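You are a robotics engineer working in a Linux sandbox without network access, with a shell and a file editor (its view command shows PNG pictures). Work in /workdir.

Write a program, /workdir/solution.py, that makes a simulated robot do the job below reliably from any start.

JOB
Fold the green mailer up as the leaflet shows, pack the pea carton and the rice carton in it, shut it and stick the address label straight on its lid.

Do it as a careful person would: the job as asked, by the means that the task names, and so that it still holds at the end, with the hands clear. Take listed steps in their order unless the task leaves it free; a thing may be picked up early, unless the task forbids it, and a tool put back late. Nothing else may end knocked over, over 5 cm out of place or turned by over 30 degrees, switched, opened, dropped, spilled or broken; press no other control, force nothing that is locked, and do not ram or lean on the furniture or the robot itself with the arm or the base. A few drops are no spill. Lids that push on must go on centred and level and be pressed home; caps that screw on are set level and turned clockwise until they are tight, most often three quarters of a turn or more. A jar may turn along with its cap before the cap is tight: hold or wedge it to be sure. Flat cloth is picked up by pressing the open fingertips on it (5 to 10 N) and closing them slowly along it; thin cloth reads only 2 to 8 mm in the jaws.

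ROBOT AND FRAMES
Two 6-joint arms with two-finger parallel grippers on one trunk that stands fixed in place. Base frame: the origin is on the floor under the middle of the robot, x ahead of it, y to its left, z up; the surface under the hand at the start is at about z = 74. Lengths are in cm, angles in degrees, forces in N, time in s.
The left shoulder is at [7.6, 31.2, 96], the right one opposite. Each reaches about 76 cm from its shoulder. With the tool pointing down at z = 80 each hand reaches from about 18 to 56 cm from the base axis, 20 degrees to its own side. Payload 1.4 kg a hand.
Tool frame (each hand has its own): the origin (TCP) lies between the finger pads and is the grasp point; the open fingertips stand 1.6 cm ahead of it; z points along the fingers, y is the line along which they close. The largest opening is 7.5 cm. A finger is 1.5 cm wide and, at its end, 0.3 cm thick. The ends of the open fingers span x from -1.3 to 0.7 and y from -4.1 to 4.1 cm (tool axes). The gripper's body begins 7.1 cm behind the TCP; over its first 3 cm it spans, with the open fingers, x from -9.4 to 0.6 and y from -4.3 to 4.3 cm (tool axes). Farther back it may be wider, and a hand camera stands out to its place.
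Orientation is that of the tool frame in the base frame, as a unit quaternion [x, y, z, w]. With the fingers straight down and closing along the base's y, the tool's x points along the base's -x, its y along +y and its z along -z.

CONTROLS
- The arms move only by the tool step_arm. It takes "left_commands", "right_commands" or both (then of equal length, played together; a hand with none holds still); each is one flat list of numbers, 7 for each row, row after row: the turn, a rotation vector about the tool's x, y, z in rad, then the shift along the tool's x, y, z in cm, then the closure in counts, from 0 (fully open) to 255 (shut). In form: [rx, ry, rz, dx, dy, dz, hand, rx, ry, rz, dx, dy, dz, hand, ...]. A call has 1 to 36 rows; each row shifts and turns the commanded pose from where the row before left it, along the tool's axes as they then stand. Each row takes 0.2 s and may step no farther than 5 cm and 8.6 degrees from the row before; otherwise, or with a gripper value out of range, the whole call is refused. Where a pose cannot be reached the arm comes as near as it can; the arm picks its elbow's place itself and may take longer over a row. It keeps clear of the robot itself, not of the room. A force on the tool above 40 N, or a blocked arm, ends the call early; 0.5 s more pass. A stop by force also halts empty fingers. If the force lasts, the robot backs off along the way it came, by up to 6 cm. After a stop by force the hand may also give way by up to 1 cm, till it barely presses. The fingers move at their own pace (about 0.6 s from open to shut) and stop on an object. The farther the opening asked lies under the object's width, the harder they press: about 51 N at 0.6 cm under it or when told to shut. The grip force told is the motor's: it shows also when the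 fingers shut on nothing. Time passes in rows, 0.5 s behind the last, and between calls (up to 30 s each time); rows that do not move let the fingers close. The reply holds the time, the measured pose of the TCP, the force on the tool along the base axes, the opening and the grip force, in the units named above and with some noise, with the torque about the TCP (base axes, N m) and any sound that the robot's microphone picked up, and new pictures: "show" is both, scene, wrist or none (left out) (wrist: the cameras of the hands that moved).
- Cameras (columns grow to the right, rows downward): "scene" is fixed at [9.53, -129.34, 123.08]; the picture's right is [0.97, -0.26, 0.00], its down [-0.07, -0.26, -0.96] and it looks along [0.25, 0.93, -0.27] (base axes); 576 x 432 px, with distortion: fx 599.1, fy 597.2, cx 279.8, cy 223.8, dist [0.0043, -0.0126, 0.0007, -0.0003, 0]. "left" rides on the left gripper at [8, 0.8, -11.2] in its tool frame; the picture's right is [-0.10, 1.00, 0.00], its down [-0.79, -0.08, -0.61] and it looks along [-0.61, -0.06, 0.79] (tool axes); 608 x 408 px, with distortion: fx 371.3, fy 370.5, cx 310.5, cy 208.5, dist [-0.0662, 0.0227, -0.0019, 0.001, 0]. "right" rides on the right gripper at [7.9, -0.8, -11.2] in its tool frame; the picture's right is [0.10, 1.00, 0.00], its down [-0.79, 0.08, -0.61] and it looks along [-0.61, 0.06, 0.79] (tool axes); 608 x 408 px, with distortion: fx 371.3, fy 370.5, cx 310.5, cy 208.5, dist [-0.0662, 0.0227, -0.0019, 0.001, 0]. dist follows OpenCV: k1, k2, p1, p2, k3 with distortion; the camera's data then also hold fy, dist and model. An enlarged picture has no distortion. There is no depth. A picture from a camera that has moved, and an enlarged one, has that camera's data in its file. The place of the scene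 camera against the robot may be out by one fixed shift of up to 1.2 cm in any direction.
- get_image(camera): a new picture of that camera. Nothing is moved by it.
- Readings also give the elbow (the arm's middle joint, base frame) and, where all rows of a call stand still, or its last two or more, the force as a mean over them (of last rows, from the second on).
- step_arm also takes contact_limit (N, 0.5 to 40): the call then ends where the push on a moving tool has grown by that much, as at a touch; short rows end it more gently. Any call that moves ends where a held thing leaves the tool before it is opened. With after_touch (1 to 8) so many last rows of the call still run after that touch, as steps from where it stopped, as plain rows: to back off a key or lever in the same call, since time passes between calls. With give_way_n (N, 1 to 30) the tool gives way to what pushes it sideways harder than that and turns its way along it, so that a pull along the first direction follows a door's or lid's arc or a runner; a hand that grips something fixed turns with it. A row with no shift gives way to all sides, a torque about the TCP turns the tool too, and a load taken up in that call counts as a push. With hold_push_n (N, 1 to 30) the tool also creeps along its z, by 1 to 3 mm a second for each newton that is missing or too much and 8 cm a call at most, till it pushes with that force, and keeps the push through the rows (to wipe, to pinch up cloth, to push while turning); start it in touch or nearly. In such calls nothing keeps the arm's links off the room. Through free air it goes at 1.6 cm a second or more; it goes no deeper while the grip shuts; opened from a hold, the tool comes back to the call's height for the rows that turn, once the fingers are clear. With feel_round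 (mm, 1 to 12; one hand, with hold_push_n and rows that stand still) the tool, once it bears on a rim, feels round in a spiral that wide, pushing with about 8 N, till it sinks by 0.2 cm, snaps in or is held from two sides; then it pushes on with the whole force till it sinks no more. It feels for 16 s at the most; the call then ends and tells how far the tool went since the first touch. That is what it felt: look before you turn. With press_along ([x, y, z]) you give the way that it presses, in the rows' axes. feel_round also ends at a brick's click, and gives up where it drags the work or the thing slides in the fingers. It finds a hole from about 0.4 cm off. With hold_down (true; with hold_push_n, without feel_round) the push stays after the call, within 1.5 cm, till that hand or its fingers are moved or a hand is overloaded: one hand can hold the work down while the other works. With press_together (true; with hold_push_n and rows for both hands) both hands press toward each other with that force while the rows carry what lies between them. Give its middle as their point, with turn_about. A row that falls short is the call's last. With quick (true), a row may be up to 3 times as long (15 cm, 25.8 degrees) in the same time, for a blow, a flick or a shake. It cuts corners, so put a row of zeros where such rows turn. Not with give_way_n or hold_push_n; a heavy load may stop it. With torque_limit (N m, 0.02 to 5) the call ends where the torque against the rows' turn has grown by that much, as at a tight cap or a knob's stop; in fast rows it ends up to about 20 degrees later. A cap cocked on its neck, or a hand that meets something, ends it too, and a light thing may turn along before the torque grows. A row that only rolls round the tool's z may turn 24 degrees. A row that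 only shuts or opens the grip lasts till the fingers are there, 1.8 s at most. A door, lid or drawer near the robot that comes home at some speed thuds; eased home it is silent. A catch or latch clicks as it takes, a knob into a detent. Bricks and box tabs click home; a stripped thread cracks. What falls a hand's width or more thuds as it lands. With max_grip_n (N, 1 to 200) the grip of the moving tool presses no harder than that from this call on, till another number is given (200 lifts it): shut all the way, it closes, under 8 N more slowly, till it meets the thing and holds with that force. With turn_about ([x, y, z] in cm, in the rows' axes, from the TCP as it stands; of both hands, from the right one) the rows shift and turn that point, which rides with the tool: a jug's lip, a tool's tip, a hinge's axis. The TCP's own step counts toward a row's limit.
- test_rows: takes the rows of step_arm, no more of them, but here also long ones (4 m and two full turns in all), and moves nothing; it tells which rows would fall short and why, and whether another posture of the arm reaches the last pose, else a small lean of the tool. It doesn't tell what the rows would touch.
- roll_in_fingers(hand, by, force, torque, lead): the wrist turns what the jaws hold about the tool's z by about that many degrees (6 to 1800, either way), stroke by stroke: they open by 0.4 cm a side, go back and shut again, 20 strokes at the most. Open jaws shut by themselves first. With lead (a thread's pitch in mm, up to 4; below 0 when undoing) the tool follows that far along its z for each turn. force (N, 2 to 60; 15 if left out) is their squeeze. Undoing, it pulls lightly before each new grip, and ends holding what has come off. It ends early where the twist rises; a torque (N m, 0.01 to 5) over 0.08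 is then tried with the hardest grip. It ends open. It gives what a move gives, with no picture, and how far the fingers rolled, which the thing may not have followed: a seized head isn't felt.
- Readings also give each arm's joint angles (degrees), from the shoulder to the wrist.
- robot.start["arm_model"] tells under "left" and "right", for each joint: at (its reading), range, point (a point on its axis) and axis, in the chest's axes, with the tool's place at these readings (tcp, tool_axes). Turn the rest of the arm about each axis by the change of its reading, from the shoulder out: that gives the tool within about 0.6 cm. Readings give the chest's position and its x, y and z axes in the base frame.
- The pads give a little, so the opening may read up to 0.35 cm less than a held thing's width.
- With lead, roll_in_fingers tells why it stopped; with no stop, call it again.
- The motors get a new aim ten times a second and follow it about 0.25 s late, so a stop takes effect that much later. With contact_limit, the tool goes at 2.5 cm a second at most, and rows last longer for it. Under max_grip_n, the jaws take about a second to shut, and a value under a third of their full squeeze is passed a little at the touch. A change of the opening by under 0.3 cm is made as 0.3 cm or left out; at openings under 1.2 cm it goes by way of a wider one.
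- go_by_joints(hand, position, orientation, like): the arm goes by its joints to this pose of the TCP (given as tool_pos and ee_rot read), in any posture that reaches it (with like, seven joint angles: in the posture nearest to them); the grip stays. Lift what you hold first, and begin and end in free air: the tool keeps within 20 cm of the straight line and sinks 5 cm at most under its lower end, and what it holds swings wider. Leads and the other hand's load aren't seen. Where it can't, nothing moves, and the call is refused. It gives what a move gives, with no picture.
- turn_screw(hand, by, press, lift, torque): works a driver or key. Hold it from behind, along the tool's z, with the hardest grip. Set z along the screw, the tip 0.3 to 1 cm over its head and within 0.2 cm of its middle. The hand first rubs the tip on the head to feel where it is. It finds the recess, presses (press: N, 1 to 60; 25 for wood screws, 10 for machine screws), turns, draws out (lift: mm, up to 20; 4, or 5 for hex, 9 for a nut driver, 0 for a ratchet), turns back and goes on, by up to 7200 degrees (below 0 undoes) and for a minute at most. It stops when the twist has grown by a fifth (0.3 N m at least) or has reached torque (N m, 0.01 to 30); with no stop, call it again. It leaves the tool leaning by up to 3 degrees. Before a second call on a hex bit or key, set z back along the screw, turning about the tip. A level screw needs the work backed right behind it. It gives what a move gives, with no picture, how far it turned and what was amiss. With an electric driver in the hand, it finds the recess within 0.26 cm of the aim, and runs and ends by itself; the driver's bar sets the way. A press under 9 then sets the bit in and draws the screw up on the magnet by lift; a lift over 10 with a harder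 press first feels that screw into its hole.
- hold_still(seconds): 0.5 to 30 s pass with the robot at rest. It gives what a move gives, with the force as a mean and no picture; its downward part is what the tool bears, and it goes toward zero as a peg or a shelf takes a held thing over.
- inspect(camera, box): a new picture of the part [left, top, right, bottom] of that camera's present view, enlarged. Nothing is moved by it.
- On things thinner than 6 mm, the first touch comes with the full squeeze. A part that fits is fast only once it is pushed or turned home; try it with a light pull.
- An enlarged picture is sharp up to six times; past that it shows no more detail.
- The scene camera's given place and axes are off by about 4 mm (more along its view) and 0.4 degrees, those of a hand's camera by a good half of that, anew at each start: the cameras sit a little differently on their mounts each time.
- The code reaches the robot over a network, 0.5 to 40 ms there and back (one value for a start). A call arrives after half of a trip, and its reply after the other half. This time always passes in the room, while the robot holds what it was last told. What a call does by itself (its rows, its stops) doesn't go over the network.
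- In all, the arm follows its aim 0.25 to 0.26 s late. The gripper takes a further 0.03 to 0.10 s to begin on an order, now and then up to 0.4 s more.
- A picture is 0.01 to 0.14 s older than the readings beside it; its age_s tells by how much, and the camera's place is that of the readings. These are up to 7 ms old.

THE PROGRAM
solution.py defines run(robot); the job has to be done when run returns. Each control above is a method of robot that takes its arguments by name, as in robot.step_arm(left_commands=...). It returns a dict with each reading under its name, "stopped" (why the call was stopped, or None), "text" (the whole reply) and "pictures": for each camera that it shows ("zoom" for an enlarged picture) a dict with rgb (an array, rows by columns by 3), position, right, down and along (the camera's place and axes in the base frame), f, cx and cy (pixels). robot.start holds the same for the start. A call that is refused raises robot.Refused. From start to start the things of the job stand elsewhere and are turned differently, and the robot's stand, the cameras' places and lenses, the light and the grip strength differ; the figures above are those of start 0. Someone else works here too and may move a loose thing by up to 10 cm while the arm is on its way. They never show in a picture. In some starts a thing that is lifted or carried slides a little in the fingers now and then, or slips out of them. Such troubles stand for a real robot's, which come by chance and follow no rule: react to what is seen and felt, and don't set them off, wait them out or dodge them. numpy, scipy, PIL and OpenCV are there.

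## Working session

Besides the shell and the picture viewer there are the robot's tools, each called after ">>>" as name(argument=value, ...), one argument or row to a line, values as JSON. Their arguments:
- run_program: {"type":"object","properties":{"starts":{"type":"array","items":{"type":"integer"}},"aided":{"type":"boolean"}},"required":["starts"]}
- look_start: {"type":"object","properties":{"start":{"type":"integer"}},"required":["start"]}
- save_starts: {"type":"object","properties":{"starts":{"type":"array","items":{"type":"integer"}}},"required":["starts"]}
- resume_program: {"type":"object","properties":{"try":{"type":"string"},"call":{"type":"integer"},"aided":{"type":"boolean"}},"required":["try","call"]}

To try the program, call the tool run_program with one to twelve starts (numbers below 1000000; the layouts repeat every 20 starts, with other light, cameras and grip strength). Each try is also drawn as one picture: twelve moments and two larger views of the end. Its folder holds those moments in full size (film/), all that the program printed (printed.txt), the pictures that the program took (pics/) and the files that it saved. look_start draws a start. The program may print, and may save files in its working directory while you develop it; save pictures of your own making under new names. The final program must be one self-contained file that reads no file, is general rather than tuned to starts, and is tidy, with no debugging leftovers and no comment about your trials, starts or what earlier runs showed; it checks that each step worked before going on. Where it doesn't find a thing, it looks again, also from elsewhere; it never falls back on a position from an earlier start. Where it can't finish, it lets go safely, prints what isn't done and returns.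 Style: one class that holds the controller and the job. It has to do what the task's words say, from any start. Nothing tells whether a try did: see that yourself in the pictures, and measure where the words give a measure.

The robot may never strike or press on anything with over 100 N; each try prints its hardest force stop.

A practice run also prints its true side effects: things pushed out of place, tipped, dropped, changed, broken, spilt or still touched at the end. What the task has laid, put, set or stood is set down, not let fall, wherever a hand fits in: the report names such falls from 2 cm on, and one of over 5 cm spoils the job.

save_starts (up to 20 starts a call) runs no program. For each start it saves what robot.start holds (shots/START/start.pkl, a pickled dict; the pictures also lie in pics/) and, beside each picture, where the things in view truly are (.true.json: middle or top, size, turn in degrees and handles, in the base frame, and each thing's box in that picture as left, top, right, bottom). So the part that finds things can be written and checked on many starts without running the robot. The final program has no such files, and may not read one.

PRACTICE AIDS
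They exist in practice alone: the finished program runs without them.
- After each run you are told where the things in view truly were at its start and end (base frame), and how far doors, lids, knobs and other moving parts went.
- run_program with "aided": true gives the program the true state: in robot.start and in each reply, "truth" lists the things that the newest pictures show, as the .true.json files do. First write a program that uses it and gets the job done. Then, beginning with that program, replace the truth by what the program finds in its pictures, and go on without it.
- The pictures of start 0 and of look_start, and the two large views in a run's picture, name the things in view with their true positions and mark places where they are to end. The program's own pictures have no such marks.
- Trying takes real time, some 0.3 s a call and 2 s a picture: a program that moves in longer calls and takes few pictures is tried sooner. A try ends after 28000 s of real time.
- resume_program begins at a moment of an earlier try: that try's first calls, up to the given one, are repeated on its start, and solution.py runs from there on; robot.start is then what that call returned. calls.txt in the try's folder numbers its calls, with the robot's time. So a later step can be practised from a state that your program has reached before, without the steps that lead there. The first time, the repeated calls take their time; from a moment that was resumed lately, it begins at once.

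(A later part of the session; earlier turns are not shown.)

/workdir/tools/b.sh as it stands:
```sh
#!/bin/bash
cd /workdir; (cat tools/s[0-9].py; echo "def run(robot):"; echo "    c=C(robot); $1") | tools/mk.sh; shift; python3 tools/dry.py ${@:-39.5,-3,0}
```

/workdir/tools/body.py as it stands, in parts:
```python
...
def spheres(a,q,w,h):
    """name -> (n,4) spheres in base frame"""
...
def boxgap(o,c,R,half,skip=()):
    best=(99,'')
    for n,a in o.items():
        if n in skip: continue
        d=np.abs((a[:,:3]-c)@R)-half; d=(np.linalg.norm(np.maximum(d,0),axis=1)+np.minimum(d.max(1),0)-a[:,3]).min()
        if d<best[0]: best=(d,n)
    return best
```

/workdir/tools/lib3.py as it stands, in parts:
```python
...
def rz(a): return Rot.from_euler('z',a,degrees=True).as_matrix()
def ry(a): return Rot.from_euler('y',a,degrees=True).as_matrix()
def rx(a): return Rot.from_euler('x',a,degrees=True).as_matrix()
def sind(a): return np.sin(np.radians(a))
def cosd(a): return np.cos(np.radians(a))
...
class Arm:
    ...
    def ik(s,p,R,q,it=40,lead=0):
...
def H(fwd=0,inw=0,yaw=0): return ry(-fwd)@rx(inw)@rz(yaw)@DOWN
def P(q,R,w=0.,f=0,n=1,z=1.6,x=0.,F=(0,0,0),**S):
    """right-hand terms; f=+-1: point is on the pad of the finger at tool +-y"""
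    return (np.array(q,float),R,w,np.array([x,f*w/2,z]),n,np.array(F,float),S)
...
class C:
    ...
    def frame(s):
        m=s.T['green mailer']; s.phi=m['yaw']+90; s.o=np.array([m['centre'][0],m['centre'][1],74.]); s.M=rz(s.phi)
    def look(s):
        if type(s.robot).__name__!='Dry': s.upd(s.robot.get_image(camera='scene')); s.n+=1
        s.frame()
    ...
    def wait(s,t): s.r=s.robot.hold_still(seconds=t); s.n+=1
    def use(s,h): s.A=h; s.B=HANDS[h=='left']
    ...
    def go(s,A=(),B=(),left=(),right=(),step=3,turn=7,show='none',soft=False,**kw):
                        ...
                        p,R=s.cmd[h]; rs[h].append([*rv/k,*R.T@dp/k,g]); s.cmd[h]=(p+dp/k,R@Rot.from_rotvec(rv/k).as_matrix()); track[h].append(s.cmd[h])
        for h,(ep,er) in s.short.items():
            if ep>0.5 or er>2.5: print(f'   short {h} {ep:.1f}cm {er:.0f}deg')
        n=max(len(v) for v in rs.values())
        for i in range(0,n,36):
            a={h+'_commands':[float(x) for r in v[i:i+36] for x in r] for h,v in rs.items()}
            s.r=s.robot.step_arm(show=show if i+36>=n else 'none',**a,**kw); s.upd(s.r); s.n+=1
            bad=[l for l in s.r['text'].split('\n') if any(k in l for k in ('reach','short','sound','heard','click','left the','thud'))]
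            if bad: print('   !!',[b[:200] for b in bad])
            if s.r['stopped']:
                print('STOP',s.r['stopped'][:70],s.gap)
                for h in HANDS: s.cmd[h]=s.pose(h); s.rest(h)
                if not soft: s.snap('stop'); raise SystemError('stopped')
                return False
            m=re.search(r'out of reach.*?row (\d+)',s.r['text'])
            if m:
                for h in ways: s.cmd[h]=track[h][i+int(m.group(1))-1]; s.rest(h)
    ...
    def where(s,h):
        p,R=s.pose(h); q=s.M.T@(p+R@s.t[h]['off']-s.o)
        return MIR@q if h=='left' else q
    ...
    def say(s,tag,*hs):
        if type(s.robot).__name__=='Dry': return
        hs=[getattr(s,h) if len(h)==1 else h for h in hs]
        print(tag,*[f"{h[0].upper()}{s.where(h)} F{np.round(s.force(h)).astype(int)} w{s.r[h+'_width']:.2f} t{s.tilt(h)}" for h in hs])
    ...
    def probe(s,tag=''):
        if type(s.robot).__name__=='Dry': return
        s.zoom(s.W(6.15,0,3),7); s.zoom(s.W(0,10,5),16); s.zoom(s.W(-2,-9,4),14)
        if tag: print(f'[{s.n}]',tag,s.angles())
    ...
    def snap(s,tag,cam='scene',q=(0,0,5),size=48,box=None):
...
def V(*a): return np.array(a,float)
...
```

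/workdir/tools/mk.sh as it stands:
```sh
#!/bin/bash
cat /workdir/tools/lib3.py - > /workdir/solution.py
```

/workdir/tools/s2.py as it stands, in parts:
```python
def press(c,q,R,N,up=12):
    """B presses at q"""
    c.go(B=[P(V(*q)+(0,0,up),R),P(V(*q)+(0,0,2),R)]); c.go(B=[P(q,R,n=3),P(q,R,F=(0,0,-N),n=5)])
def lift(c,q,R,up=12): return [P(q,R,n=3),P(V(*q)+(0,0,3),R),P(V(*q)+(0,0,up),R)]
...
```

>>> resume_program(
  try="048_start0",
  call=32,
  aided=true,
)

```text
start 0: the program ran to its end; ended at 318 s after 127 calls; force stops 0; side effects: parcel right inner is still touched; picture: runs/050_start0/film.png
truly, at the start (base frame, cm): green mailer middle [42.0, -0.3, 74.1], turned -75.0 degrees; pea carton middle [38.1, 30.7, 76.3], turned -78.0 degrees; green mailer inside top [42.4, -0.2, 74.3], turned -75.0 degrees; rice carton middle [49.0, 32.3, 76.3], turned -85.0 degrees; address label middle [36.8, -44.4, 82.4], turned -67.0 degrees; green mailer right front ear middle [36.9, -14.8, 74.1], turned to -0.0 degrees (shut 90.0, open 0.0); green mailer front wall middle [33.5, -2.6, 74.1], turned to 0.0 degrees (shut 90.0, open 0.0); green mailer right outer wall middle [45.4, -12.8, 74.1], turned to 0.0 degrees (shut 90.0, open 0.0); green mailer right wall top middle [46.2, -15.7, 74.1], turned to 0.0 degrees (shut 90.0, open 0.0); green mailer right inner wall middle [46.9, -18.5, 74.1], turned to 0.0 degrees (shut 90.0, open 0.0); green mailer left front ear middle [30.3, 9.7, 74.1], turned to -0.0 degrees (shut 90.0, open 0.0); green mailer right back ear middle [53.7, -10.3, 74.1], turned to 0.0 degrees (shut 90.0, open 0.0); green mailer back wall middle [50.5, 2.0, 74.1], turned to -0.0 degrees (shut 90.0, open 0.0);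 green mailer left outer wall middle [38.6, 12.3, 74.1], turned to 0.0 degrees (shut 90.0, open 0.0); parcel goods board middle [43.6, 31.5, 75.9], turned -81.0 degrees; green mailer left wall top middle [37.8, 15.2, 74.1], turned to 0.0 degrees (shut 90.0, open 0.0)
truly, at the end (base frame, cm): green mailer middle [41.4, -2.4, 74.1], turned -92.0 degrees; pea carton middle [38.1, 30.7, 76.3], turned -78.0 degrees; green mailer inside top [41.8, -2.4, 74.3], turned -92.0 degrees; rice carton middle [49.0, 32.3, 76.3], turned -85.0 degrees; address label middle [36.8, -44.4, 82.4], turned -67.0 degrees; green mailer right inner wall middle [41.0, -14.2, 81.6], turned to 2.3 degrees (shut 90.0, open 0.0); green mailer right wall top middle [41.0, -15.5, 78.9], turned to 56.1 degrees (shut 90.0, open 0.0); green mailer right front ear middle [37.5, -12.1, 76.9], turned to 93.6 degrees (shut 90.0, open 0.0); green mailer right lid wing middle [48.2, -13.7, 85.6], turned to -0.7 degrees (shut 90.0, open 0.0); green mailer right outer wall middle [41.0, -14.2, 76.4], turned to 57.2 degrees (shut 90.0, open 0.0); green mailer lid middle [48.4, -2.6, 85.4], turned to -0.2 degrees (shut 90.0, open 0.0); green mailer right back ear middle [44.7, -12.7, 76.9], turned to 84.5 degrees (shut 90.0, open 0.0); green mailer left lid wing middle [48.7, 8.5, 85.6], turned to 1.9 degrees (shut 90.0, open 0.0); green mailer tuck flap middle [49.1, -2.6, 93.7], turned to -0.0 degrees (shut 90.0, open 0.0); green mailer left front ear middle [38.0, 7.7, 76.9], turned to 90.5 degrees (shut 90.0, open 0.0); green mailer front wall middle [35.0, -2.2, 76.8], turned to 86.1 degrees (shut 90.0, open 0.0)
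truly, parts that move: green mailer right front ear turns from 90 (shut) to 0 (open) degrees: -0 at the start, -71.1 to 157.6 on the way, 93.6 at the end; green mailer front wall turns from 90 (shut) to 0 (open) degrees: 0 at the start, 0 to 158.5 on the way, 86.1 at the end; green mailer right outer wall turns from 90 (shut) to 0 (open) degrees: 0 at the start, 0 to 91 on the way, 57.2 at the end; green mailer right wall top turns from 90 (shut) to 0 (open) degrees: 0 at the start, -0.2 to 90 on the way, 56.1 at the end; green mailer right inner wall turns from 90 (shut) to 0 (open) degrees: 0 at the start, -4.1 to 14.7 on the way, 2.3 at the end; green mailer left front ear turns from 90 (shut) to 0 (open) degrees: -0 at the start, -71.1 to 152.8 on the way, 90.5 at the end; green mailer right back ear turns from 90 (shut) to 0 (open) degrees: 0 at the start, -62.1 to 140.4 on the way, 84.5 at the end; green mailer back wall turns from 90 (shut) to 0 (open) degrees: -0 at the start, -0 to 157 on the way, 85.4 at the end
5 | 40.6 -2.1 -2.0 
[19] front bw=36 fw=95 lfe=-40 rfe=-40 | 40.7 -2.1 -2.0 
141 143 146 150 152 154 156 top L[ -4.2 -11.    5. ] F[0 0 3] w0.20 t[37 66] R[ 1.5 -5.2  2. ] F[-1 -3 18] w0.00 t[ 3 28]
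[40] top bw=153 fw=94 lbe=-45 lfe=-40 llw=-12 l=3 rbe=-45 rfe=-40 | 40.6 -2.0 -2.0 
[44] back bw=143 fw=93 lbe=-34 lfe=-40 rbe=-45 rfe=-40 | 41.1 -2.4 -1.0 
[47] walls bw=143 fw=93 lbe=-34 lfe=-40 rbe=-45 rfe=-40
be L[ 3.9 -6.3  2.1] F[-3 -2  1] w0.00 t[41 32]
[56] back ear bw=84 fw=93 lbe=149 lfe=-40 rbe=-34 rfe=-40
fe L[-3.6 -6.5  1.5] F[-3 -3  1] w0.00 t[-5 30]
[58] fe bw=84 fw=91 lbe=88 lfe=153 rbe=-34 rfe=-40 | 41.2 -2.4 -2.0 
[65] ears bw=84 fw=90 lbe=88 lfe=91 rbe=-34 rfe=-40 | 41.2 -2.4 -2.0 
be R[ 3.9 -6.4  1.9] F[-2 -2  2] w0.00 t[41 32]
[74] back ear bw=85 fw=90 lbe=88 lfe=91 rbe=140 rfe=-40
fe R[-3.7 -6.6  1.4] F[-2 -2  1] w0.00 t[-5 30]
[76] fe bw=85 fw=89 lbe=88 lfe=91 rbe=83 rfe=157 | 41.2 -2.4 -1.0 
[83] ears bw=85 fw=86 lbe=88 lfe=91 rbe=83 rfe=94 | 41.2 -2.4 -1.0 
88 R[ -2.4 -14.2   4.4] F[-2 -2  1] w5.00 t[27 -1]
[90] up bw=85 fw=86 lbe=88 lfe=90 rbe=83 rfe=94 | 41.2 -2.4 -1.0 
pinch R[ -1.2 -17.4   2.6] F[ 2 -2 -2] w0.00 t[35 25]
88 R[ -2.4 -14.    4.4] F[-3 -4  1] w4.96 t[27 -4]
[98] up bw=84 fw=86 lbe=88 lfe=90 rbe=83 rfe=80 | 41.3 -2.4 -1.0 
pinch R[ -1.2 -17.3   2.6] F[ 2 -2 -2] w0.00 t[35 25]
88 R[ -1.9 -15.    5.2] F[-1 -5  1] w5.00 t[29  0]
[106] up bw=84 fw=86 lbe=88 lfe=90 rbe=83 rfe=76 riw=11 row=9 rwt=87 | 41.3 -2.3 -1.0 
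pinch R[ -1.4 -17.4   2.4] F[ 2  1 -4] w0.22 t[34 25]
raised R[ -1.2 -11.    8.3] F[-3 -7  1] w0.20 t[ 31 -11]
[110] raised bw=84 fw=85 lbe=88 lfe=90 rbe=88 rfe=88 riw=-4 row=83 rwt=21 | 41.2 -2.4 -2.0 
[113] rest bw=84 fw=85 lbe=88 lfe=90 rbe=88 rfe=89 row=83 rwt=38 | 41.2 -2.4 -2.0 
[115] in bw=84 fw=85 lbe=88 lfe=90 rbe=84 rfe=89 row=60 rwt=45 | 41.2 -2.4 -2.0 
90 R[ -0.7 -10.4   4.8] F[-2 -5  0] w4.35 t[34 23]
[117] 90 bw=84 fw=85 lbe=88 lfe=90 rbe=92 rfe=92 riw=3 row=91 rwt=59 | 41.2 -2.4 -2.0 
115 R[ -0.7 -10.6   5. ] F[-5 -4 13] w4.06 t[31  1]
[119] 115 bw=84 fw=85 lbe=88 lfe=90 rbe=94 rfe=95 riw=3 row=91 rwt=85 | 41.2 -2.4 -2.0 
160 R[ -0.6 -10.6   4.9] F[-10  -4  25] w2.31 t[32 -1]
[121] 160 bw=84 fw=85 lbe=88 lfe=90 rbe=96 rfe=98 riw=3 row=91 rwt=88 | 41.2 -2.4 -2.0 
shut R[ -0.2 -10.    4.8] F[-12  -5  22] w0.00 t[33 -1]
[123] shut bw=85 fw=85 lbe=88 lfe=90 rbe=95 rfe=98 riw=5 row=91 rwt=90 | 41.3 -2.4 -2.0 
[126] open bw=85 fw=86 lbe=88 lfe=90 rbe=84 rfe=94 row=57 rwt=56 | 41.4 -2.4 -2.0 
[10.  17.1]
```

View /workdir/runs/050_start0/sheet.png

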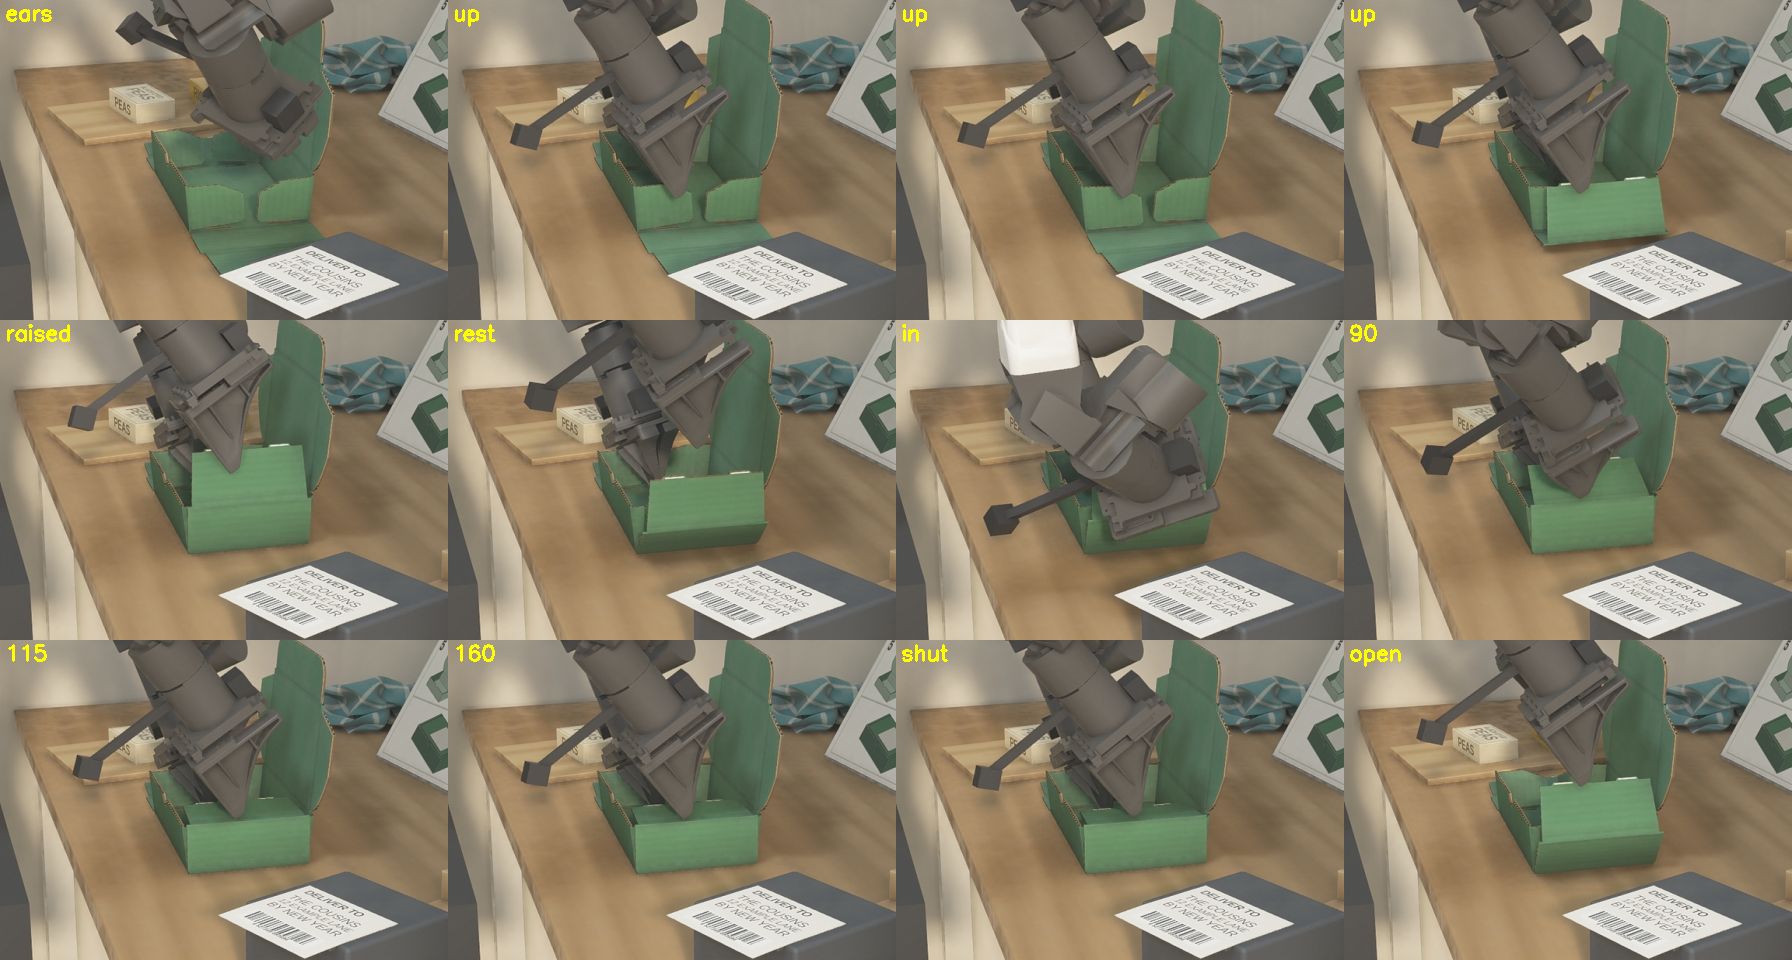

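```bash
cd /workdir && python3 - <<'EOF'
import json,glob,numpy as np
from collections import defaultdict
D=defaultdict(list); ex={}
for f in glob.glob('shots/*/pics/*.true.json')+glob.glob('shots/*/*.true.json'):
    J=json.load(open(f)); L=J if isinstance(J,list) else J.get('things',J.get('truth'))
    m=[t for t in L if t['name']=='green mailer']
    if not m: continue
    m=m[0]; a=np.radians(m['yaw']+90); R=np.array([[np.cos(a),-np.sin(a)],[np.sin(a),np.cos(a)]])
    for t in L:
        if 'mailer' in t['name']:
            c=t.get('centre') or t.get('top'); D[t['name']].append(R.T@(np.array(c[:2])-m['centre'][:2])); ex[t['name']]=t
for n,v in sorted(D.items()): print(n,len(v),np.round(np.mean(v,0),2),{k:x for k,x in ex[n].items() if k not in('name','centre','box','yaw','tilt')})
EOF
```

```text
green mailer 60 [0. 0.] {'size': [20.6, 12.3, 0.3], 'foot_top_z': [74.0, 74.3]}
green mailer back wall 45 [ 8.83 -0.03] {'moves': 'turns', 'axis': [0.3, -0.95, 0.0], 'pivot': [47.2, -3.0, 74.1], 'now': -0.0, 'shut_open': [90.0, 0.0]}
green mailer front wall 57 [-8.78  0.02] {'moves': 'turns', 'axis': [-0.3, 0.95, 0.0], 'pivot': [35.5, -6.7, 74.1], 'now': 0.0, 'shut_open': [90.0, 0.0]}
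green mailer inside 60 [ 0.41 -0.01] {'top': [41.7, -4.8, 74.3], 'size': [16.2, 9.6]}
green mailer left back ear 21 [ 8.7  12.71] {'handles': [[44.7, 11.9, 74.1]], 'moves': 'turns', 'axis': [0.95, 0.3, 0.0], 'pivot': [46.8, 7.3, 74.1], 'now': 0.0, 'shut_open': [90.0, 0.0]}
green mailer left front ear 54 [-8.65 12.72] {'handles': [[29.0, 6.9, 74.1]], 'moves': 'turns', 'axis': [0.95, 0.3, 0.0], 'pivot': [29.9, 2.0, 74.1], 'now': -0.0, 'shut_open': [90.0, 0.0]}
green mailer left inner wall 33 [ 0.02 18.92] {'handles': [[35.1, 14.9, 74.1]], 'moves': 'turns', 'axis': [0.95, 0.3, 0.0], 'pivot': [36.4, 10.7, 74.1], 'now': 0.0, 'shut_open': [90.0, 0.0]}
green mailer left lid wing 3 [17.65 11.11] {'handles': [[54.1, 6.3, 74.1]], 'moves': 'turns', 'axis': [0.97, 0.22, 0.0], 'pivot': [53.3, 2.4, 74.1], 'now': 0.0, 'shut_open': [90.0, 0.0]}
green mailer left outer wall 57 [ 0.03 13.  ] {'moves': 'turns', 'axis': [0.95, 0.3, 0.0], 'pivot': [38.2, 5.0, 74.1], 'now': 0.0, 'shut_open': [90.0, 0.0]}
green mailer left wall top 45 [1.000e-02 1.599e+01] {'moves': 'turns', 'axis': [0.95, 0.3, 0.0], 'pivot': [36.6, 10.0, 74.1], 'now': 0.0, 'shut_open': [90.0, 0.0]}
green mailer lid 9 [17.46 -0.09] {'moves': 'turns', 'axis': [-0.84, -0.54, 0.0], 'pivot': [41.5, -13.4, 74.1], 'now': 0.0, 'shut_open': [90.0, 0.0]}
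green mailer right back ear 42 [  8.67 -12.71] {'handles': [[52.1, -26.5, 74.1]], 'moves': 'turns', 'axis': [-0.93, -0.38, 0.0], 'pivot': [50.8, -21.6, 74.1], 'now': 0.0, 'shut_open': [90.0, 0.0]}
green mailer right front ear 60 [ -8.7  -12.69] {'handles': [[38.0, -21.6, 74.1]], 'moves': 'turns', 'axis': [-0.95, -0.3, 0.0], 'pivot': [35.9, -17.1, 74.1], 'now': -0.0, 'shut_open': [90.0, 0.0]}
green mailer right inner wall 57 [ -0.04 -18.93] {'handles': [[47.6, -24.6, 74.1]], 'moves': 'turns', 'axis': [-0.95, -0.3, 0.0], 'pivot': [46.3, -20.4, 74.1], 'now': 0.0, 'shut_open': [90.0, 0.0]}
green mailer right lid wing 18 [ 17.64 -11.18] {'handles': [[55.2, -24.4, 74.1]], 'moves': 'turns', 'axis': [-0.93, 0.38, 0.0], 'pivot': [54.9, -20.4, 74.1], 'now': 0.0, 'shut_open': [90.0, 0.0]}
green mailer right outer wall 57 [-1.0e-02 -1.3e+01] {'moves': 'turns', 'axis': [-0.95, -0.3, 0.0], 'pivot': [44.5, -14.7, 74.1], 'now': 0.0, 'shut_open': [90.0, 0.0]}
green mailer right wall top 57 [ -0.02 -15.98] {'moves': 'turns', 'axis': [-0.95, -0.3, 0.0], 'pivot': [46.1, -19.8, 74.1], 'now': 0.0, 'shut_open': [90.0, 0.0]}
```

```bash
cd /workdir
python3 - <<'EOF'
import json,glob,numpy as np
for k in range(20):
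    T={}
    for f in glob.glob(f'/workdir/shots/{k}/pics/*.true.json'):
        J=json.load(open(f)); L=J if isinstance(J,list) else J.get('things',J.get('truth'))
        for t in L: T[t['name']]=t
    s=lambda n:(lambda t:f"({t['centre'][0]:.0f},{t['centre'][1]:.0f},{t['yaw']:.0f})")(T[n]) if n in T else '-'
    print(k,s('pea carton'),s('rice carton'),s('address label'))
print({n:{k:v for k,v in t.items() if k!='box'} for n,t in T.items() if 'mailer' not in n})
EOF
ls runs/050_start0/pics | head -3; ls runs | tr '\n' ' '
```

```text
0 (38,31,-78) (49,32,-85) (37,-44,-67)
1 (40,32,-87) (51,32,-94) (38,-44,-71)
2 (52,21,-82) (62,22,-89) (47,-54,-76)
3 (46,40,-172) (47,29,-179) (44,-46,-83)
4 (47,38,165) (43,27,158) (37,-48,-98)
5 (39,36,-95) (50,34,-102) (41,-31,-94)
6 (44,50,-154) (48,40,-161) (35,-33,-98)
7 (41,38,138) (33,31,131) (36,-44,-85)
8 (43,40,82) (32,42,75) (29,-31,-91)
9 (38,37,162) (34,27,155) (34,-53,-65)
10 (38,34,-84) (49,35,-91) (41,-35,-80)
11 (48,36,-155) (52,26,-162) (40,-48,-90)
12 (52,29,-85) (63,29,-92) (48,-40,-85)
13 (46,50,139) (39,42,132) (36,-38,-79)
14 (40,57,157) (35,47,150) (32,-35,-71)
15 (42,26,-85) (53,26,-92) (39,-48,-83)
16 (47,26,-91) (58,26,-98) (43,-48,-83)
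17 (38,25,-81) (49,26,-88) (38,-43,-81)
18 (41,46,170) (38,36,163) (32,-37,-79)
19 (39,53,-167) (41,42,-174) (37,-31,-93)
{'pea carton': {'name': 'pea carton', 'centre': [39.3, 53.1, 76.3], 'size': [9.5, 5.4, 2.8], 'yaw': -167.0, 'tilt': 0, 'foot_top_z': [74.9, 77.7]}, 'rice carton': {'name': 'rice carton', 'centre': [41.1, 42.3, 76.3], 'size': [9.5, 5.4, 2.8], 'yaw': -174.0, 'tilt': 0, 'foot_top_z': [74.9, 77.7]}, 'address label': {'name': 'address label', 'centre': [36.8, -31.3, 82.4], 'size': [10.0, 9.2, 0.0], 'yaw': -93.0, 'tilt': 0, 'foot_top_z': [82.3, 82.5]}}
044_zoom.json
044_zoom.png
045_scene.json
002_start2 003_start8 004_start2 005_start17 006_start17 007_start9 008_start9 009_start9 010_start3 011_start9 012_start9 013_start9 014_start9 015_start9 016_start9 017_start2 018_start2 019_start9 020_start9 021_start9 022_start19 022_start3 022_start6 022_start9 023_start3 023_start9 024_start3 024_start9 025_start9 026_start3 026_start9 027_start9 028_start9 029_start6 030_start19 030_start3 031_start19 031_start3 032_start19 032_start3 032_start46 033_start0 033_start14 033_start2 033_start7 034_start0 034_start2 034_start7 035_start0 035_start2 035_start7 036_start0 037_start13 037_start21 038_start0 038_start2 039_start0 040_start0 041_start0 042_start0 043_start0 044_start0 045_start0 046_start0 047_start0 048_start0 049_start0 050_start0 
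```

```bash
cd /workdir && python3 - <<'EOF'
import cv2,numpy as np
ims=[cv2.resize(cv2.imread(f'shots/{k}/pics/'+[f for f in sorted(__import__('os').listdir(f'shots/{k}/pics')) if f.endswith(c+'.png')][0]),(576,408)) for k,c in ((0,'scene'),(8,'scene'),(5,'scene'),(0,'left'),(8,'left'),(8,'right'))]
cv2.imwrite('/tmp/v.png',np.vstack([np.hstack(ims[:3]),np.hstack(ims[3:])]))
EOF
```

```text
(no output)
```

View /tmp/v.png

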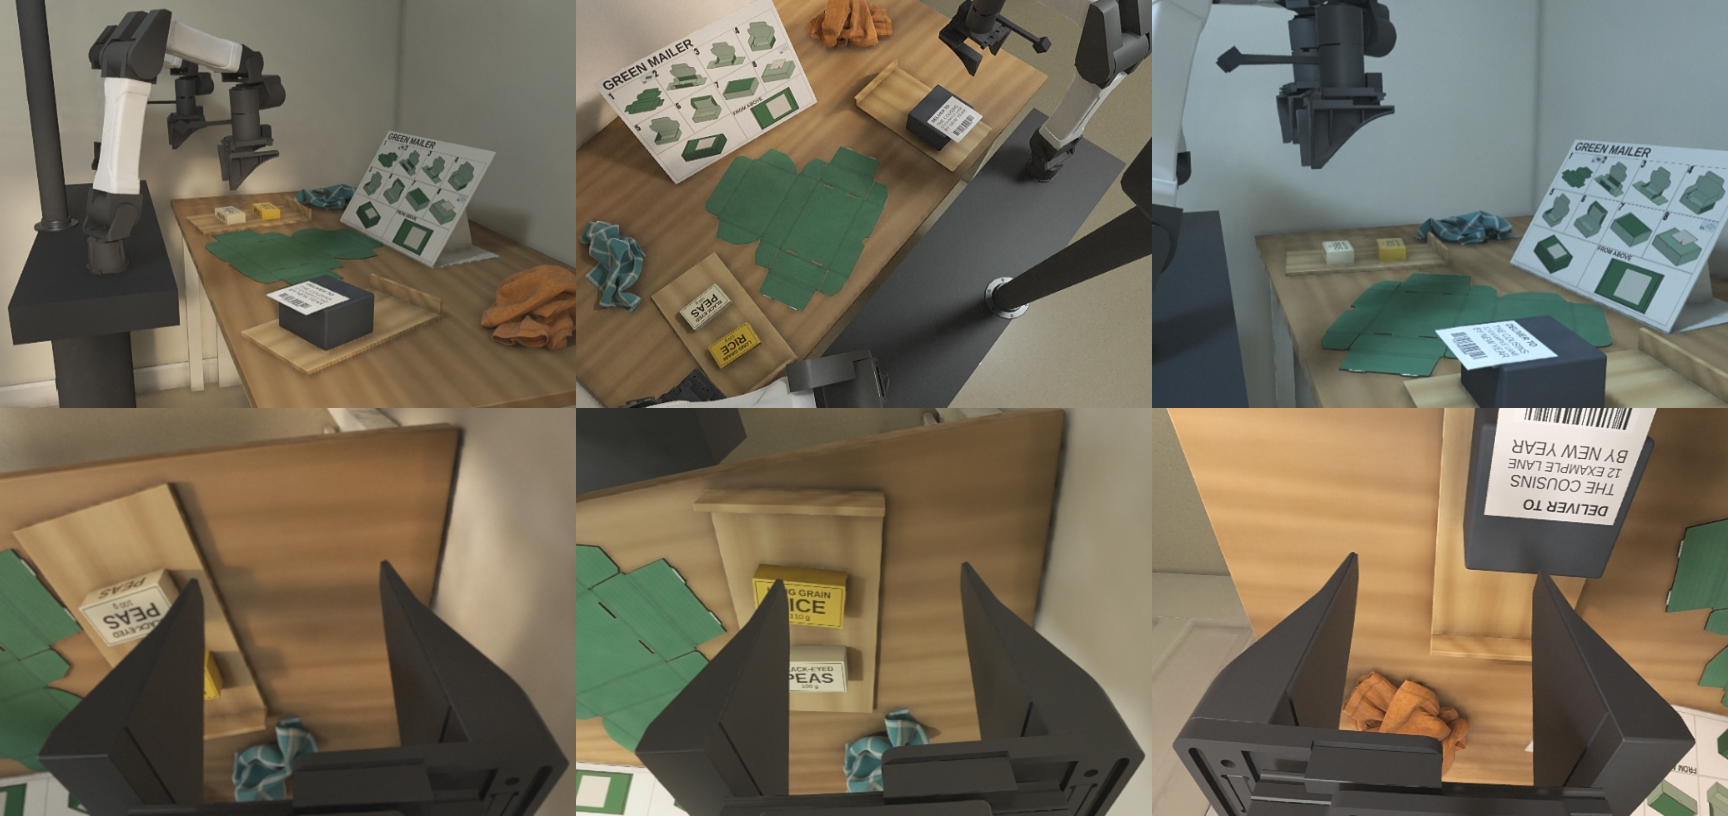

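```bash
cd /workdir && python3 - <<'EOF'
p='/workdir/tools/lib3.py'; t=open(p).read()
t=t.replace("    def look(s):","    def at(s,o,phi): s.o=np.array(o,float); s.phi=phi; s.M=rz(phi)\n    def look(s):")
t=t.replace("""            if bad: print('   !!',[b[:200] for b in bad])""","""            if bad: print('   !!',[b[:120] for b in bad])""")
open(p,'w').write(t)
EOF
cat > tools/s4.py <<'EOF'
HQ=V(-0.5,-3.5,0.3); RHOLD=H(14,26,80)
def hold(c,N=16,A=()):
    c.go(A=A,B=[P(HQ+(-2,-12,15),RHOLD),P(HQ+(0,-4,14),RHOLD)]); press(c,HQ,RHOLD,N,9)
def trim(c):
    R=H(25,15,90); RW=H(-2,62,90)
    c.go(A=[P((-6,-16,13),R),P((-9,-7,9),R),P((-8.7,-5,4.2),R),P((-6.4,-5,4.2),R,n=5,F=(3.5,0,0)),P((-6.4,-5,4.2),R,n=4,F=(3.5,0,0))]); c.say('trim front','A')
    c.go(A=[P((-8.7,-5,4.2),R,n=3),P((-9,-8,9),R),P((-2,-19,14),H(10,45,90),6),P((6.3,-16,14),RW,6),P((6.3,-10.4,12.3),RW,6),P((5.3,-10.4,12.3),RW,0.9,n=5,F=(-1.5,0,0)),P((5.3,-10.4,12.3),RW,0.9,n=4,F=(-1.5,0,0))]); c.say('trim back','A')
    c.go(A=[P((5.8,-10.4,12.3),RW,5,n=3),P((5.8,-17,15),RW,5),P((0,-22,15),H(8,25,40),5)]); c.probe('trimmed')
U=-1.0
dirn=lambda a:V(0,-cosd(a),sind(a)); nrm=lambda a:V(0,sind(a),cosd(a))
G=lambda f,i:rx(i)@H(f)
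def SS(c,a,t=0): k=c.A[0]; return {k+'ow':a,k+'wt':min(t,90),k+'iw':max(t-90,0),**({k+'fe':90,k+'be':90} if a>70 else {})}
def sideup(c,tries=((8,14,7),(4,10,7),(11,12,8),(1,6,8),(7,18,9),(-2,10,9))):
    at=lambda a,t,r:V(U,-10.3,0.15)+5.5*dirn(a)+r*dirn(a+t); S=lambda *a:SS(c,*a)
    c.go(A=[P((U,-23,15),H(8,2),5,-1)])
    for i,fw,N in tries:
        R=lambda t:G(fw+(31-fw)*min(t/70,1),i-0.14*t); e=V(U,-21.5,0)
        up=lambda t,n:P(at(5*min(t/20,1),t,5.7)-V(0,0,0.15),R(t),5,-1,n=n,F=-N*dirn(t)+3*nrm(t),**S(0,t))
        c.go(A=[P((U,-22.9,1.5),R(0),5,-1),P((U,-22.6,0),R(0),5,-1,n=3,F=(0,0,-3)),P(e,R(0),5,-1,n=4,F=(0,N+1,-3)),P(e,R(0),5,-1,n=2,F=(0,N,-1))]); a=c.where(c.A)
        c.go(A=[up(t,3) for t in (8,18,30)]); b=c.where(c.A); ok=b[1]-a[1]<1.9; print('lift',i,fw,N,a,b-a,ok)
        if not ok: c.go(A=[P(b+V(0,0,1),R(20),5,-1),P((U,-23,4),R(0),5,-1)]); c.look(); continue
        c.go(A=[up(t,2) for t in (45,60,75,82)]); c.say('82','A')
        pin=lambda a,t,w=0,r=2.9,f=0,n=2,d=0,F=(0,0,0):P(at(a,t,r)+d*nrm(a+t),G(31,90-a-t),w,f,n=n,F=F,**S(a,t))
        c.go(A=[P(at(0,70,5.9),R(70),5,-1,n=2,F=-2*dirn(70)),P(at(0,45,7.2),G(28,5),5,-1,n=2,**S(0,45)),P(at(0,20,6.5),G(25,25),5,-1,**S(0,45)),P(at(0,20,3.4),G(28,30),5,-1,n=3,**S(0,55))]);
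        c.go(A=[pin(0,58,0,f=-1,n=5),pin(0,60,n=3)]); c.say('pinch','A')
        if c.r[c.A+'_width']>0.1: break
        c.go(A=[pin(0,60,5,8)]); c.look()
    else: return False
    c.go(A=[pin(a,t,F=2*nrm(a)) for a,t in ((12,58),(25,52),(45,42),(65,30),(86,15))]); c.say('raised','A'); c.wait(2)
    c.go(A=[pin(70,15),pin(58,20,4,n=4),pin(58,20,4,8)]); return True
def roll(c,a1=85):
    S=lambda *a:SS(c,*a)
    def two(a,i,w,r=4.2,f=3,n=2,t=90,out=0,dn=0):
        return P(V(U,-10.3-out,0)+r*dirn(a)-0.3*nrm(a),G(30,i),w,-1,n=n,F=f*nrm(a)-(0,0,dn),**S(max(a,45),t))
    c.go(A=[two(80,35,4.3,11,0,t=45,out=7),two(45,50,4.3,f=0,t=45,out=5.5),two(40,50,4.3,f=1,out=1.5,t=70),two(48,50,4.3),two(60,46,4.4,4),two(75,38,4.5,4),two(a1+2,26,4.5,4)])
    c.go(A=[two(a1,12,4.4,3.9,2,3,t=100,dn=2),two(a1-2,0,4.1,3.6,1.5,3,t=115,dn=3)]); c.say('115','A'); c.snap('115')
    c.go(A=[two(a1-2,0,3.3,2.9,2,3,t=140,dn=3),two(a1-2,0,2.3,2.2,3,3,t=160,dn=3)]); c.say('160','A'); c.snap('160')
    fin=lambda w,z=1.8,n=4,f=0:P((U,-9.9,z),H(30,0),w,0,n=n,F=(0,f,0),**S(90,180))
    if c.where(c.A)[2]>3.7: c.go(A=[fin(3,9)]); return False
    c.go(A=[fin(1.6,f=2),fin(0,f=2),fin(0,f=2)]); c.say('shut','A'); c.snap('shut')
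    c.go(A=[fin(3),fin(3,9)]); c.snap('open'); c.look(); return True
def unhold(c): c.go(B=lift(c,HQ,RHOLD))
EOF
cat > tools/s5.py <<'EOF'
def pack(c,name,v):
    c.use('left'); t=c.T[name]; box=(c.o,c.phi); o=V(*t['centre'][:2],74.9); best=None; a=c.arm['left']
    for roll_ in (0,4,-4,8,-8,12,-12,16,-16):
        for yaw in (t['yaw'],t['yaw']+180):
            R=rz(yaw)@MIR@G(30,roll_)@MIR; j,ep,er=a.ik(o+rz(yaw)@V(-1,0,2),R,a.q0,60)
            cost=ep*30+er*10+abs(roll_)+2*abs(j[5])
            if best is None or cost<best[0]: best=(cost,yaw,roll_)
    print(name,np.round(best,1)); yaw=(best[1]+180)%360-180; R=G(30,best[2]); c.at(o,yaw)
    c.go(A=[P((-3,0,16),R,7.5,z=0),P((-1.5,0,6),R,7.5,z=0),P((-1,0,2),R,7.5,z=0,n=4)]); c.go(A=[P((-1,0,2),R,0,z=0,n=6)],max_grip_n=20); c.say('got','A')
    c.go(A=[P((-1,0,5),R,0,z=0,n=2),P((-3,0,14),R,0,z=0)]); c.at(*box); R=H(30); F=(0,0,1)
    c.go(A=[P((-3,-10,15),R,0,z=0),P((-1.5,v,10),R,0,z=0,F=F),P((-1,v,8.3),R,0,z=0,F=F),P((-1,v,3.2),R,0,z=0,n=4,F=F),P((-0.5,v,2.3),R,0,z=0,n=3,F=(0,0,-2)),P((-0.5,v,2.3),R,0,z=0,n=2,F=(0,0,-2))]); c.say('set','A'); c.snap('set')
    c.go(A=[P((-0.5,v,2.4),R,6.5,z=0,n=4),P((-1.5,v,9),R,6.5,z=0,n=3),P((-3,-12,15),R,6.5,z=0)],max_grip_n=200); c.look(); print(c.M.T@(c.T[name]['centre']-c.o),c.T[name]['yaw']-c.phi)
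def lidpt(g,s,d,v):
    """lid at g degrees from shut; s along it, d in front of it"""
    return V(6.15-s*cosd(g)-d*sind(g),v,5.5+s*sind(g)-d*cosd(g))
def wings(c,top=100):
    both=lambda L:c.go(left=L,right=L)
    def w(om,wd=0,r=2.0,b=0,n=2,**k):
        R=rz(-om)@H(0,48,90); return P(lidpt(90,7,r*sind(om),-9.3-r*cosd(om))-b*R[:,2],R,wd,n=n,lw=om,llw=om,rlw=om,**k)
    both([w(0,5,b=9),w(0,5,b=4),w(0,5,n=3),w(0,0,n=4),w(0,0,n=2)]); c.say('wings','left','right')
    both([w(om,F=(0,0,-2)) for om in (20,40,60,80,top)]); c.say('wings','left','right'); c.snap('wings'); c.wait(2)
    both([w(80),w(62),w(60,4,n=3),w(60,4,b=6)]); c.snap('wings rest'); c.frame()
def flap(c,h,top=105):
    c.use(h)
    def f(a,wd=0,r=2.4,b=0,n=2,N=0,g=90):
        R=ry(-a-90+g)@H(0,55,90); q=lidpt(g,12+r*cosd(a),r*sind(a),-5.5); d=lidpt(g,0,0,-5.5)-q
        return P(q-b*R[:,2],R,wd,n=n,F=N*d/np.linalg.norm(d),tf=a,lid=90-g)
    c.go(A=[f(0,5,b=10),f(0,5,b=5),f(0,5,n=3),f(0,0,n=4),f(0,0,n=2)]); c.say('flap','A')
    c.go(A=[f(a,N=7) for a in np.linspace(0,top,6)]); c.say('flap','A'); c.snap('flap'); c.wait(3)
    c.go(A=[f(85,N=3),f(62),f(60,4,n=3),f(60,4,b=8)]); c.snap('flap rest'); c.frame()
def carry(c,low=42):
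    both=lambda L:c.go(left=L,right=L)
    def w(v,g=90,wd=4.0,d=3.0,f=0,fl=0,n=2,om=60):
        Q=ry(g-90); return P(lidpt(g,7,d,v),Q@H(0,68,90),wd,-1,n=n,F=Q@V(-fl,f,-fl),lid=90-g,llw=om,rlw=om)
    both([w(-19),w(-13.5,wd=5),w(-11,wd=5,f=3,om=65),w(-9.5,wd=4.6,f=5,om=90),w(-8.2,wd=4.4,f=5,om=108),w(-8.2,wd=3.3,f=5,om=108,n=3)]); c.say('squeezed','left','right'); c.snap('squeezed')
    both([w(-8.2,g,3.3,f=5,fl=2,om=108,n=3) for g in np.linspace(80,low,4)]); c.say('carried','left','right'); c.snap('carried')
    both([w(-10,low,3.6,f=1,om=90,n=3),w(-17,low+8,4,om=90)]); c.snap('let go'); c.frame()
def tuck(c,h):
    c.use(h); RB=H(8,30,90); RA=H(38,18,90)
    b=lambda g,N,up=0,n=3:P(lidpt(g,7.5,-0.4-up,-4),RB,n=n,F=N*V(-sind(g)*0.5,0,-1),lid=90-g)
    a=lambda u,z,f=0,n=3,**S:P((u,-3,z),RA,n=n,F=(f,0,0),**S)
    c.go(B=[P((3,-16,19),RB),b(55,0,4),b(48,0,1)],A=[P((-12,-14,12),RA),a(-12,7)])
    c.go(B=[b(40,5),b(32,8),b(24,9),b(24,9)]); c.say('low','B'); c.snap('low')
    c.go(A=[a(-9,7.3,1),a(-7.5,6.7,4,tf=85),a(-5.8,6.4,6,tf=103),a(-5.8,6.4,6,tf=103)]); c.say('pushed','A','B'); c.snap('pushed')
    c.go(B=[b(18,13),b(12,15)],A=[a(-6,6.3,5,tf=98),a(-6.2,6.2,3,tf=95)]); c.say('in','A','B'); c.snap('in')
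    c.go(A=[a(-9,7),P((-11,-12,12),RA)])
    c.go(B=[b(5,15),b(0,18),b(0,18)]); c.say('home','B'); c.snap('home')
    c.go(B=[b(0,0),b(0,0,3),P((0,-14,15),RB)]); c.snap('shut'); c.frame()
def label(c,fw=48):
    c.use('right'); t=c.T['address label']; box=(c.o,c.phi); c.at(t['centre'],t['yaw']+90); R=H(fw,0,90)
    c.go(A=[P((-7,0,9),R,2.6),P((-6.2,0,0),R,2.6),P((-2.7,0,-0.2),R,2.6,n=5)]); c.snap('under',q=(0,0,0),size=24)
    c.go(A=[P((-2.8,0,0.1),R,0,n=4),P((-2.8,0,0.1),R,0,n=2)]); c.say('label','A'); c.snap('pinch',q=(0,0,0),size=24)
    c.go(A=[P((-2.3,0,2),R,n=3),P((-1,0,4.5),R,n=3)]); c.snap('peel',q=(0,0,2),size=24)
    c.go(A=[P((0,0,8),R,n=3),P((-1,0,12),R,n=3)]); c.snap('off',q=(0,0,7),size=30); c.snap('off',cam='right'); c.at(*box)
    c.go(A=[P((-2.7,-2,17),R)]); c.snap('over',q=(0,0,10),size=32)
    for z in (11,8.5,6.3): c.go(A=[P((-2.7,-2,z),R,n=4)]); c.snap(f'z{z}',q=(0,0,8),size=28)
    RB=H(5,32,90); q=V(2.3,0,5.65); c.go(B=[P(q+(0,-10,10),RB)]); press(c,q,RB,10,5)
    c.go(A=[P((-2.7,-2,6.5),R,1.5,1,n=3),P((-7,-2,7),R,1.5,1,n=5),P((-9,-8,12),R,1.5,1)]); c.snap('free',q=(0,0,6),size=28)
    c.go(B=lift(c,q,RB,6)); c.snap('label',q=(0,0,6),size=28); print(c.M.T@(c.T['address label']['centre']-c.o),c.T['address label'])
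EOF
tools/b.sh "c.use('right'); c.shape(bw=88,fw=88,fe=90,be=90,row=55,rwt=55); hold(c); trim(c); roll(c); unhold(c); c.use('left'); hold(c); sideup(c); roll(c); unhold(c); c.shape(bw=90,fw=90,row=90,rwt=90,riw=90,low=90,lwt=90,liw=90); c.go(right=[P((-5,-22,18),H(10,20,60))]); pack(c,'pea carton',3.9); pack(c,'rice carton',-3.9); wings(c); flap(c,'left'); carry(c); tuck(c,'right'); label(c); print(c.most)" 41.2,-2.4,-2 2>&1 | cut -c1-250
```

```text
== 41.2,-2.4,-2
  call 4/29: touch 1.3 body-finger r29
-- 115 -- 160   call 10/12: R:rwt 0.4 finger r12
-- shut -- open   call 13/15: touch 0.6 body-finger r15
  call 14/6: touch -1.9 finger-body r3
  call 15/8: touch -0.3 finger-m5 r2
lift 8 14 7 [ -1.  -21.5  -0. ] [-0.   1.1  3.7] True
-- 115 -- 160   call 27/12: L:lwt 0.4 finger r12
-- shut -- open pea carton [  3.5 -80.    0. ]
  call 31/20: L:tf -1.5 body r8
-- set [-2.5 37.3  2.3] -78.0
rice carton [ 3.6 95.   0. ]
-- set [ 8.5 38.7  2.3] -83.0
  call 42/15: arms 2.6 m5-m5 r14
-- wings -- wings rest    short left 0.2cm 11deg
-- flap    short left 0.1cm 7deg
  call 46/13: left joint 0.8 j4 r1
-- flap rest   call 47/20: right speed -21.3 j6 r8
-- squeezed -- carried   call 49/6: right speed -24.6 j4 r5; left speed -18.8 j4 r5
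-- let go -- low -- pushed -- in -- home -- shut    short right 0.3cm 14deg
  call 57/20: R:fw -0.9 finger r18; R:lid -0.7 finger r20
-- under    short right 0.2cm 9deg
  call 58/6: R:tf -0.9 finger r2; R:fw -0.8 finger r4
-- pinch    short right 0.2cm 9deg
  call 59/6: R:tf -0.7 finger r2; R:fw -0.8 finger r3; R:lid -0.6 finger r4
-- peel    short right 0.1cm 7deg
-- off -- off -- over -- z11 -- z8.5 -- z6.3 -- free -- label [ -1.7 -41.7   8.4] {'name': 'address label', 'centre': [38, -44, 82.4], 'yaw': -80}
[10.2 18.2]
t 199
```

```bash
cd /workdir && cat > /tmp/a.py <<'EOF'
import sys; sys.path.insert(0,'/workdir/tools')
from opt import *
LB=[(37,-44,-67),(47,-54,-76),(44,-46,-83),(37,-48,-98),(41,-31,-94),(35,-33,-98),(29,-31,-91),(34,-53,-65),(48,-40,-85),(32,-35,-71),(32,-37,-79)]
def ok(p,R):
    j,e,m=AR.ik(p-1.6*R[:,2],R,AR.q0,60); m=(m-V(2,2,10,2,2,2)).min()
    if e>0.1: return -9
    g=boxgap(spheres(AR,j,2.6,'right'),np.array([5,0,82.5]),np.eye(3),np.array([12,45,2.5]),('upper','fore'))[0]
    return min(m,3*(g-1))
for yaw in (90,-90):
  for inw in (-45,-30,-15,0,15,30,45,60):
    s=''
    for fw in (15,25,35,45,55,65,75):
        n=0
        for x,y,w in LB:
            M=rz(w+90); R=M@H(fw,inw,yaw); n+=min(ok(V(x,y,82.4)+M@V(u,0,0),R) for u in (-6,-2.7))>0
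        l=sum(ok(V(x-2.7,y-2,80.2),H(fw,inw,yaw))>0 for x,y in ((38.5,-10),(38.5,4),(43,-9)))
        s+=f' {n:2d}/{l}'
    print(yaw,inw,s)
EOF
time python3 /tmp/a.py
```

```text
90 -45   6/1  5/2  5/2  5/2  5/2  3/2  1/1
90 -30   6/2  5/2  5/3  4/3  3/3  3/3  0/2
90 -15   8/3  5/3  5/3  3/3  1/3  0/3  1/1
90 0   5/3  4/3  3/3  1/3  1/3  0/1  0/0
90 15   4/3  2/3  1/3  0/3  0/3  1/1  0/0
90 30   2/3  2/3  1/3  0/3  0/2  0/0  0/0
90 45   0/3  0/3  0/3  0/2  0/2  0/0  0/0
90 60   0/3  0/3  0/3  0/3  0/1  0/0  0/0
-90 -45   6/0  5/0  4/0  3/0  2/0  1/0  0/0
-90 -30  11/0  8/0  7/0  5/0  3/0  1/0  1/0
-90 -15  11/0 10/0  7/0  5/0  5/0  4/0  2/0
-90 0  11/1 10/0  9/0  6/1  6/1  5/1  3/0
-90 15  11/2 10/2  9/2  8/2  6/1  5/0  4/0
-90 30   8/2  8/2  8/2  8/2  6/2  6/0  2/0
-90 45   6/2  6/2  7/2  7/3  6/3  5/0  3/0
-90 60   4/2  4/2  4/2  3/3  2/2  1/1  1/0
real	0m7.878s
user	0m8.022s
sys	0m0.040s
```

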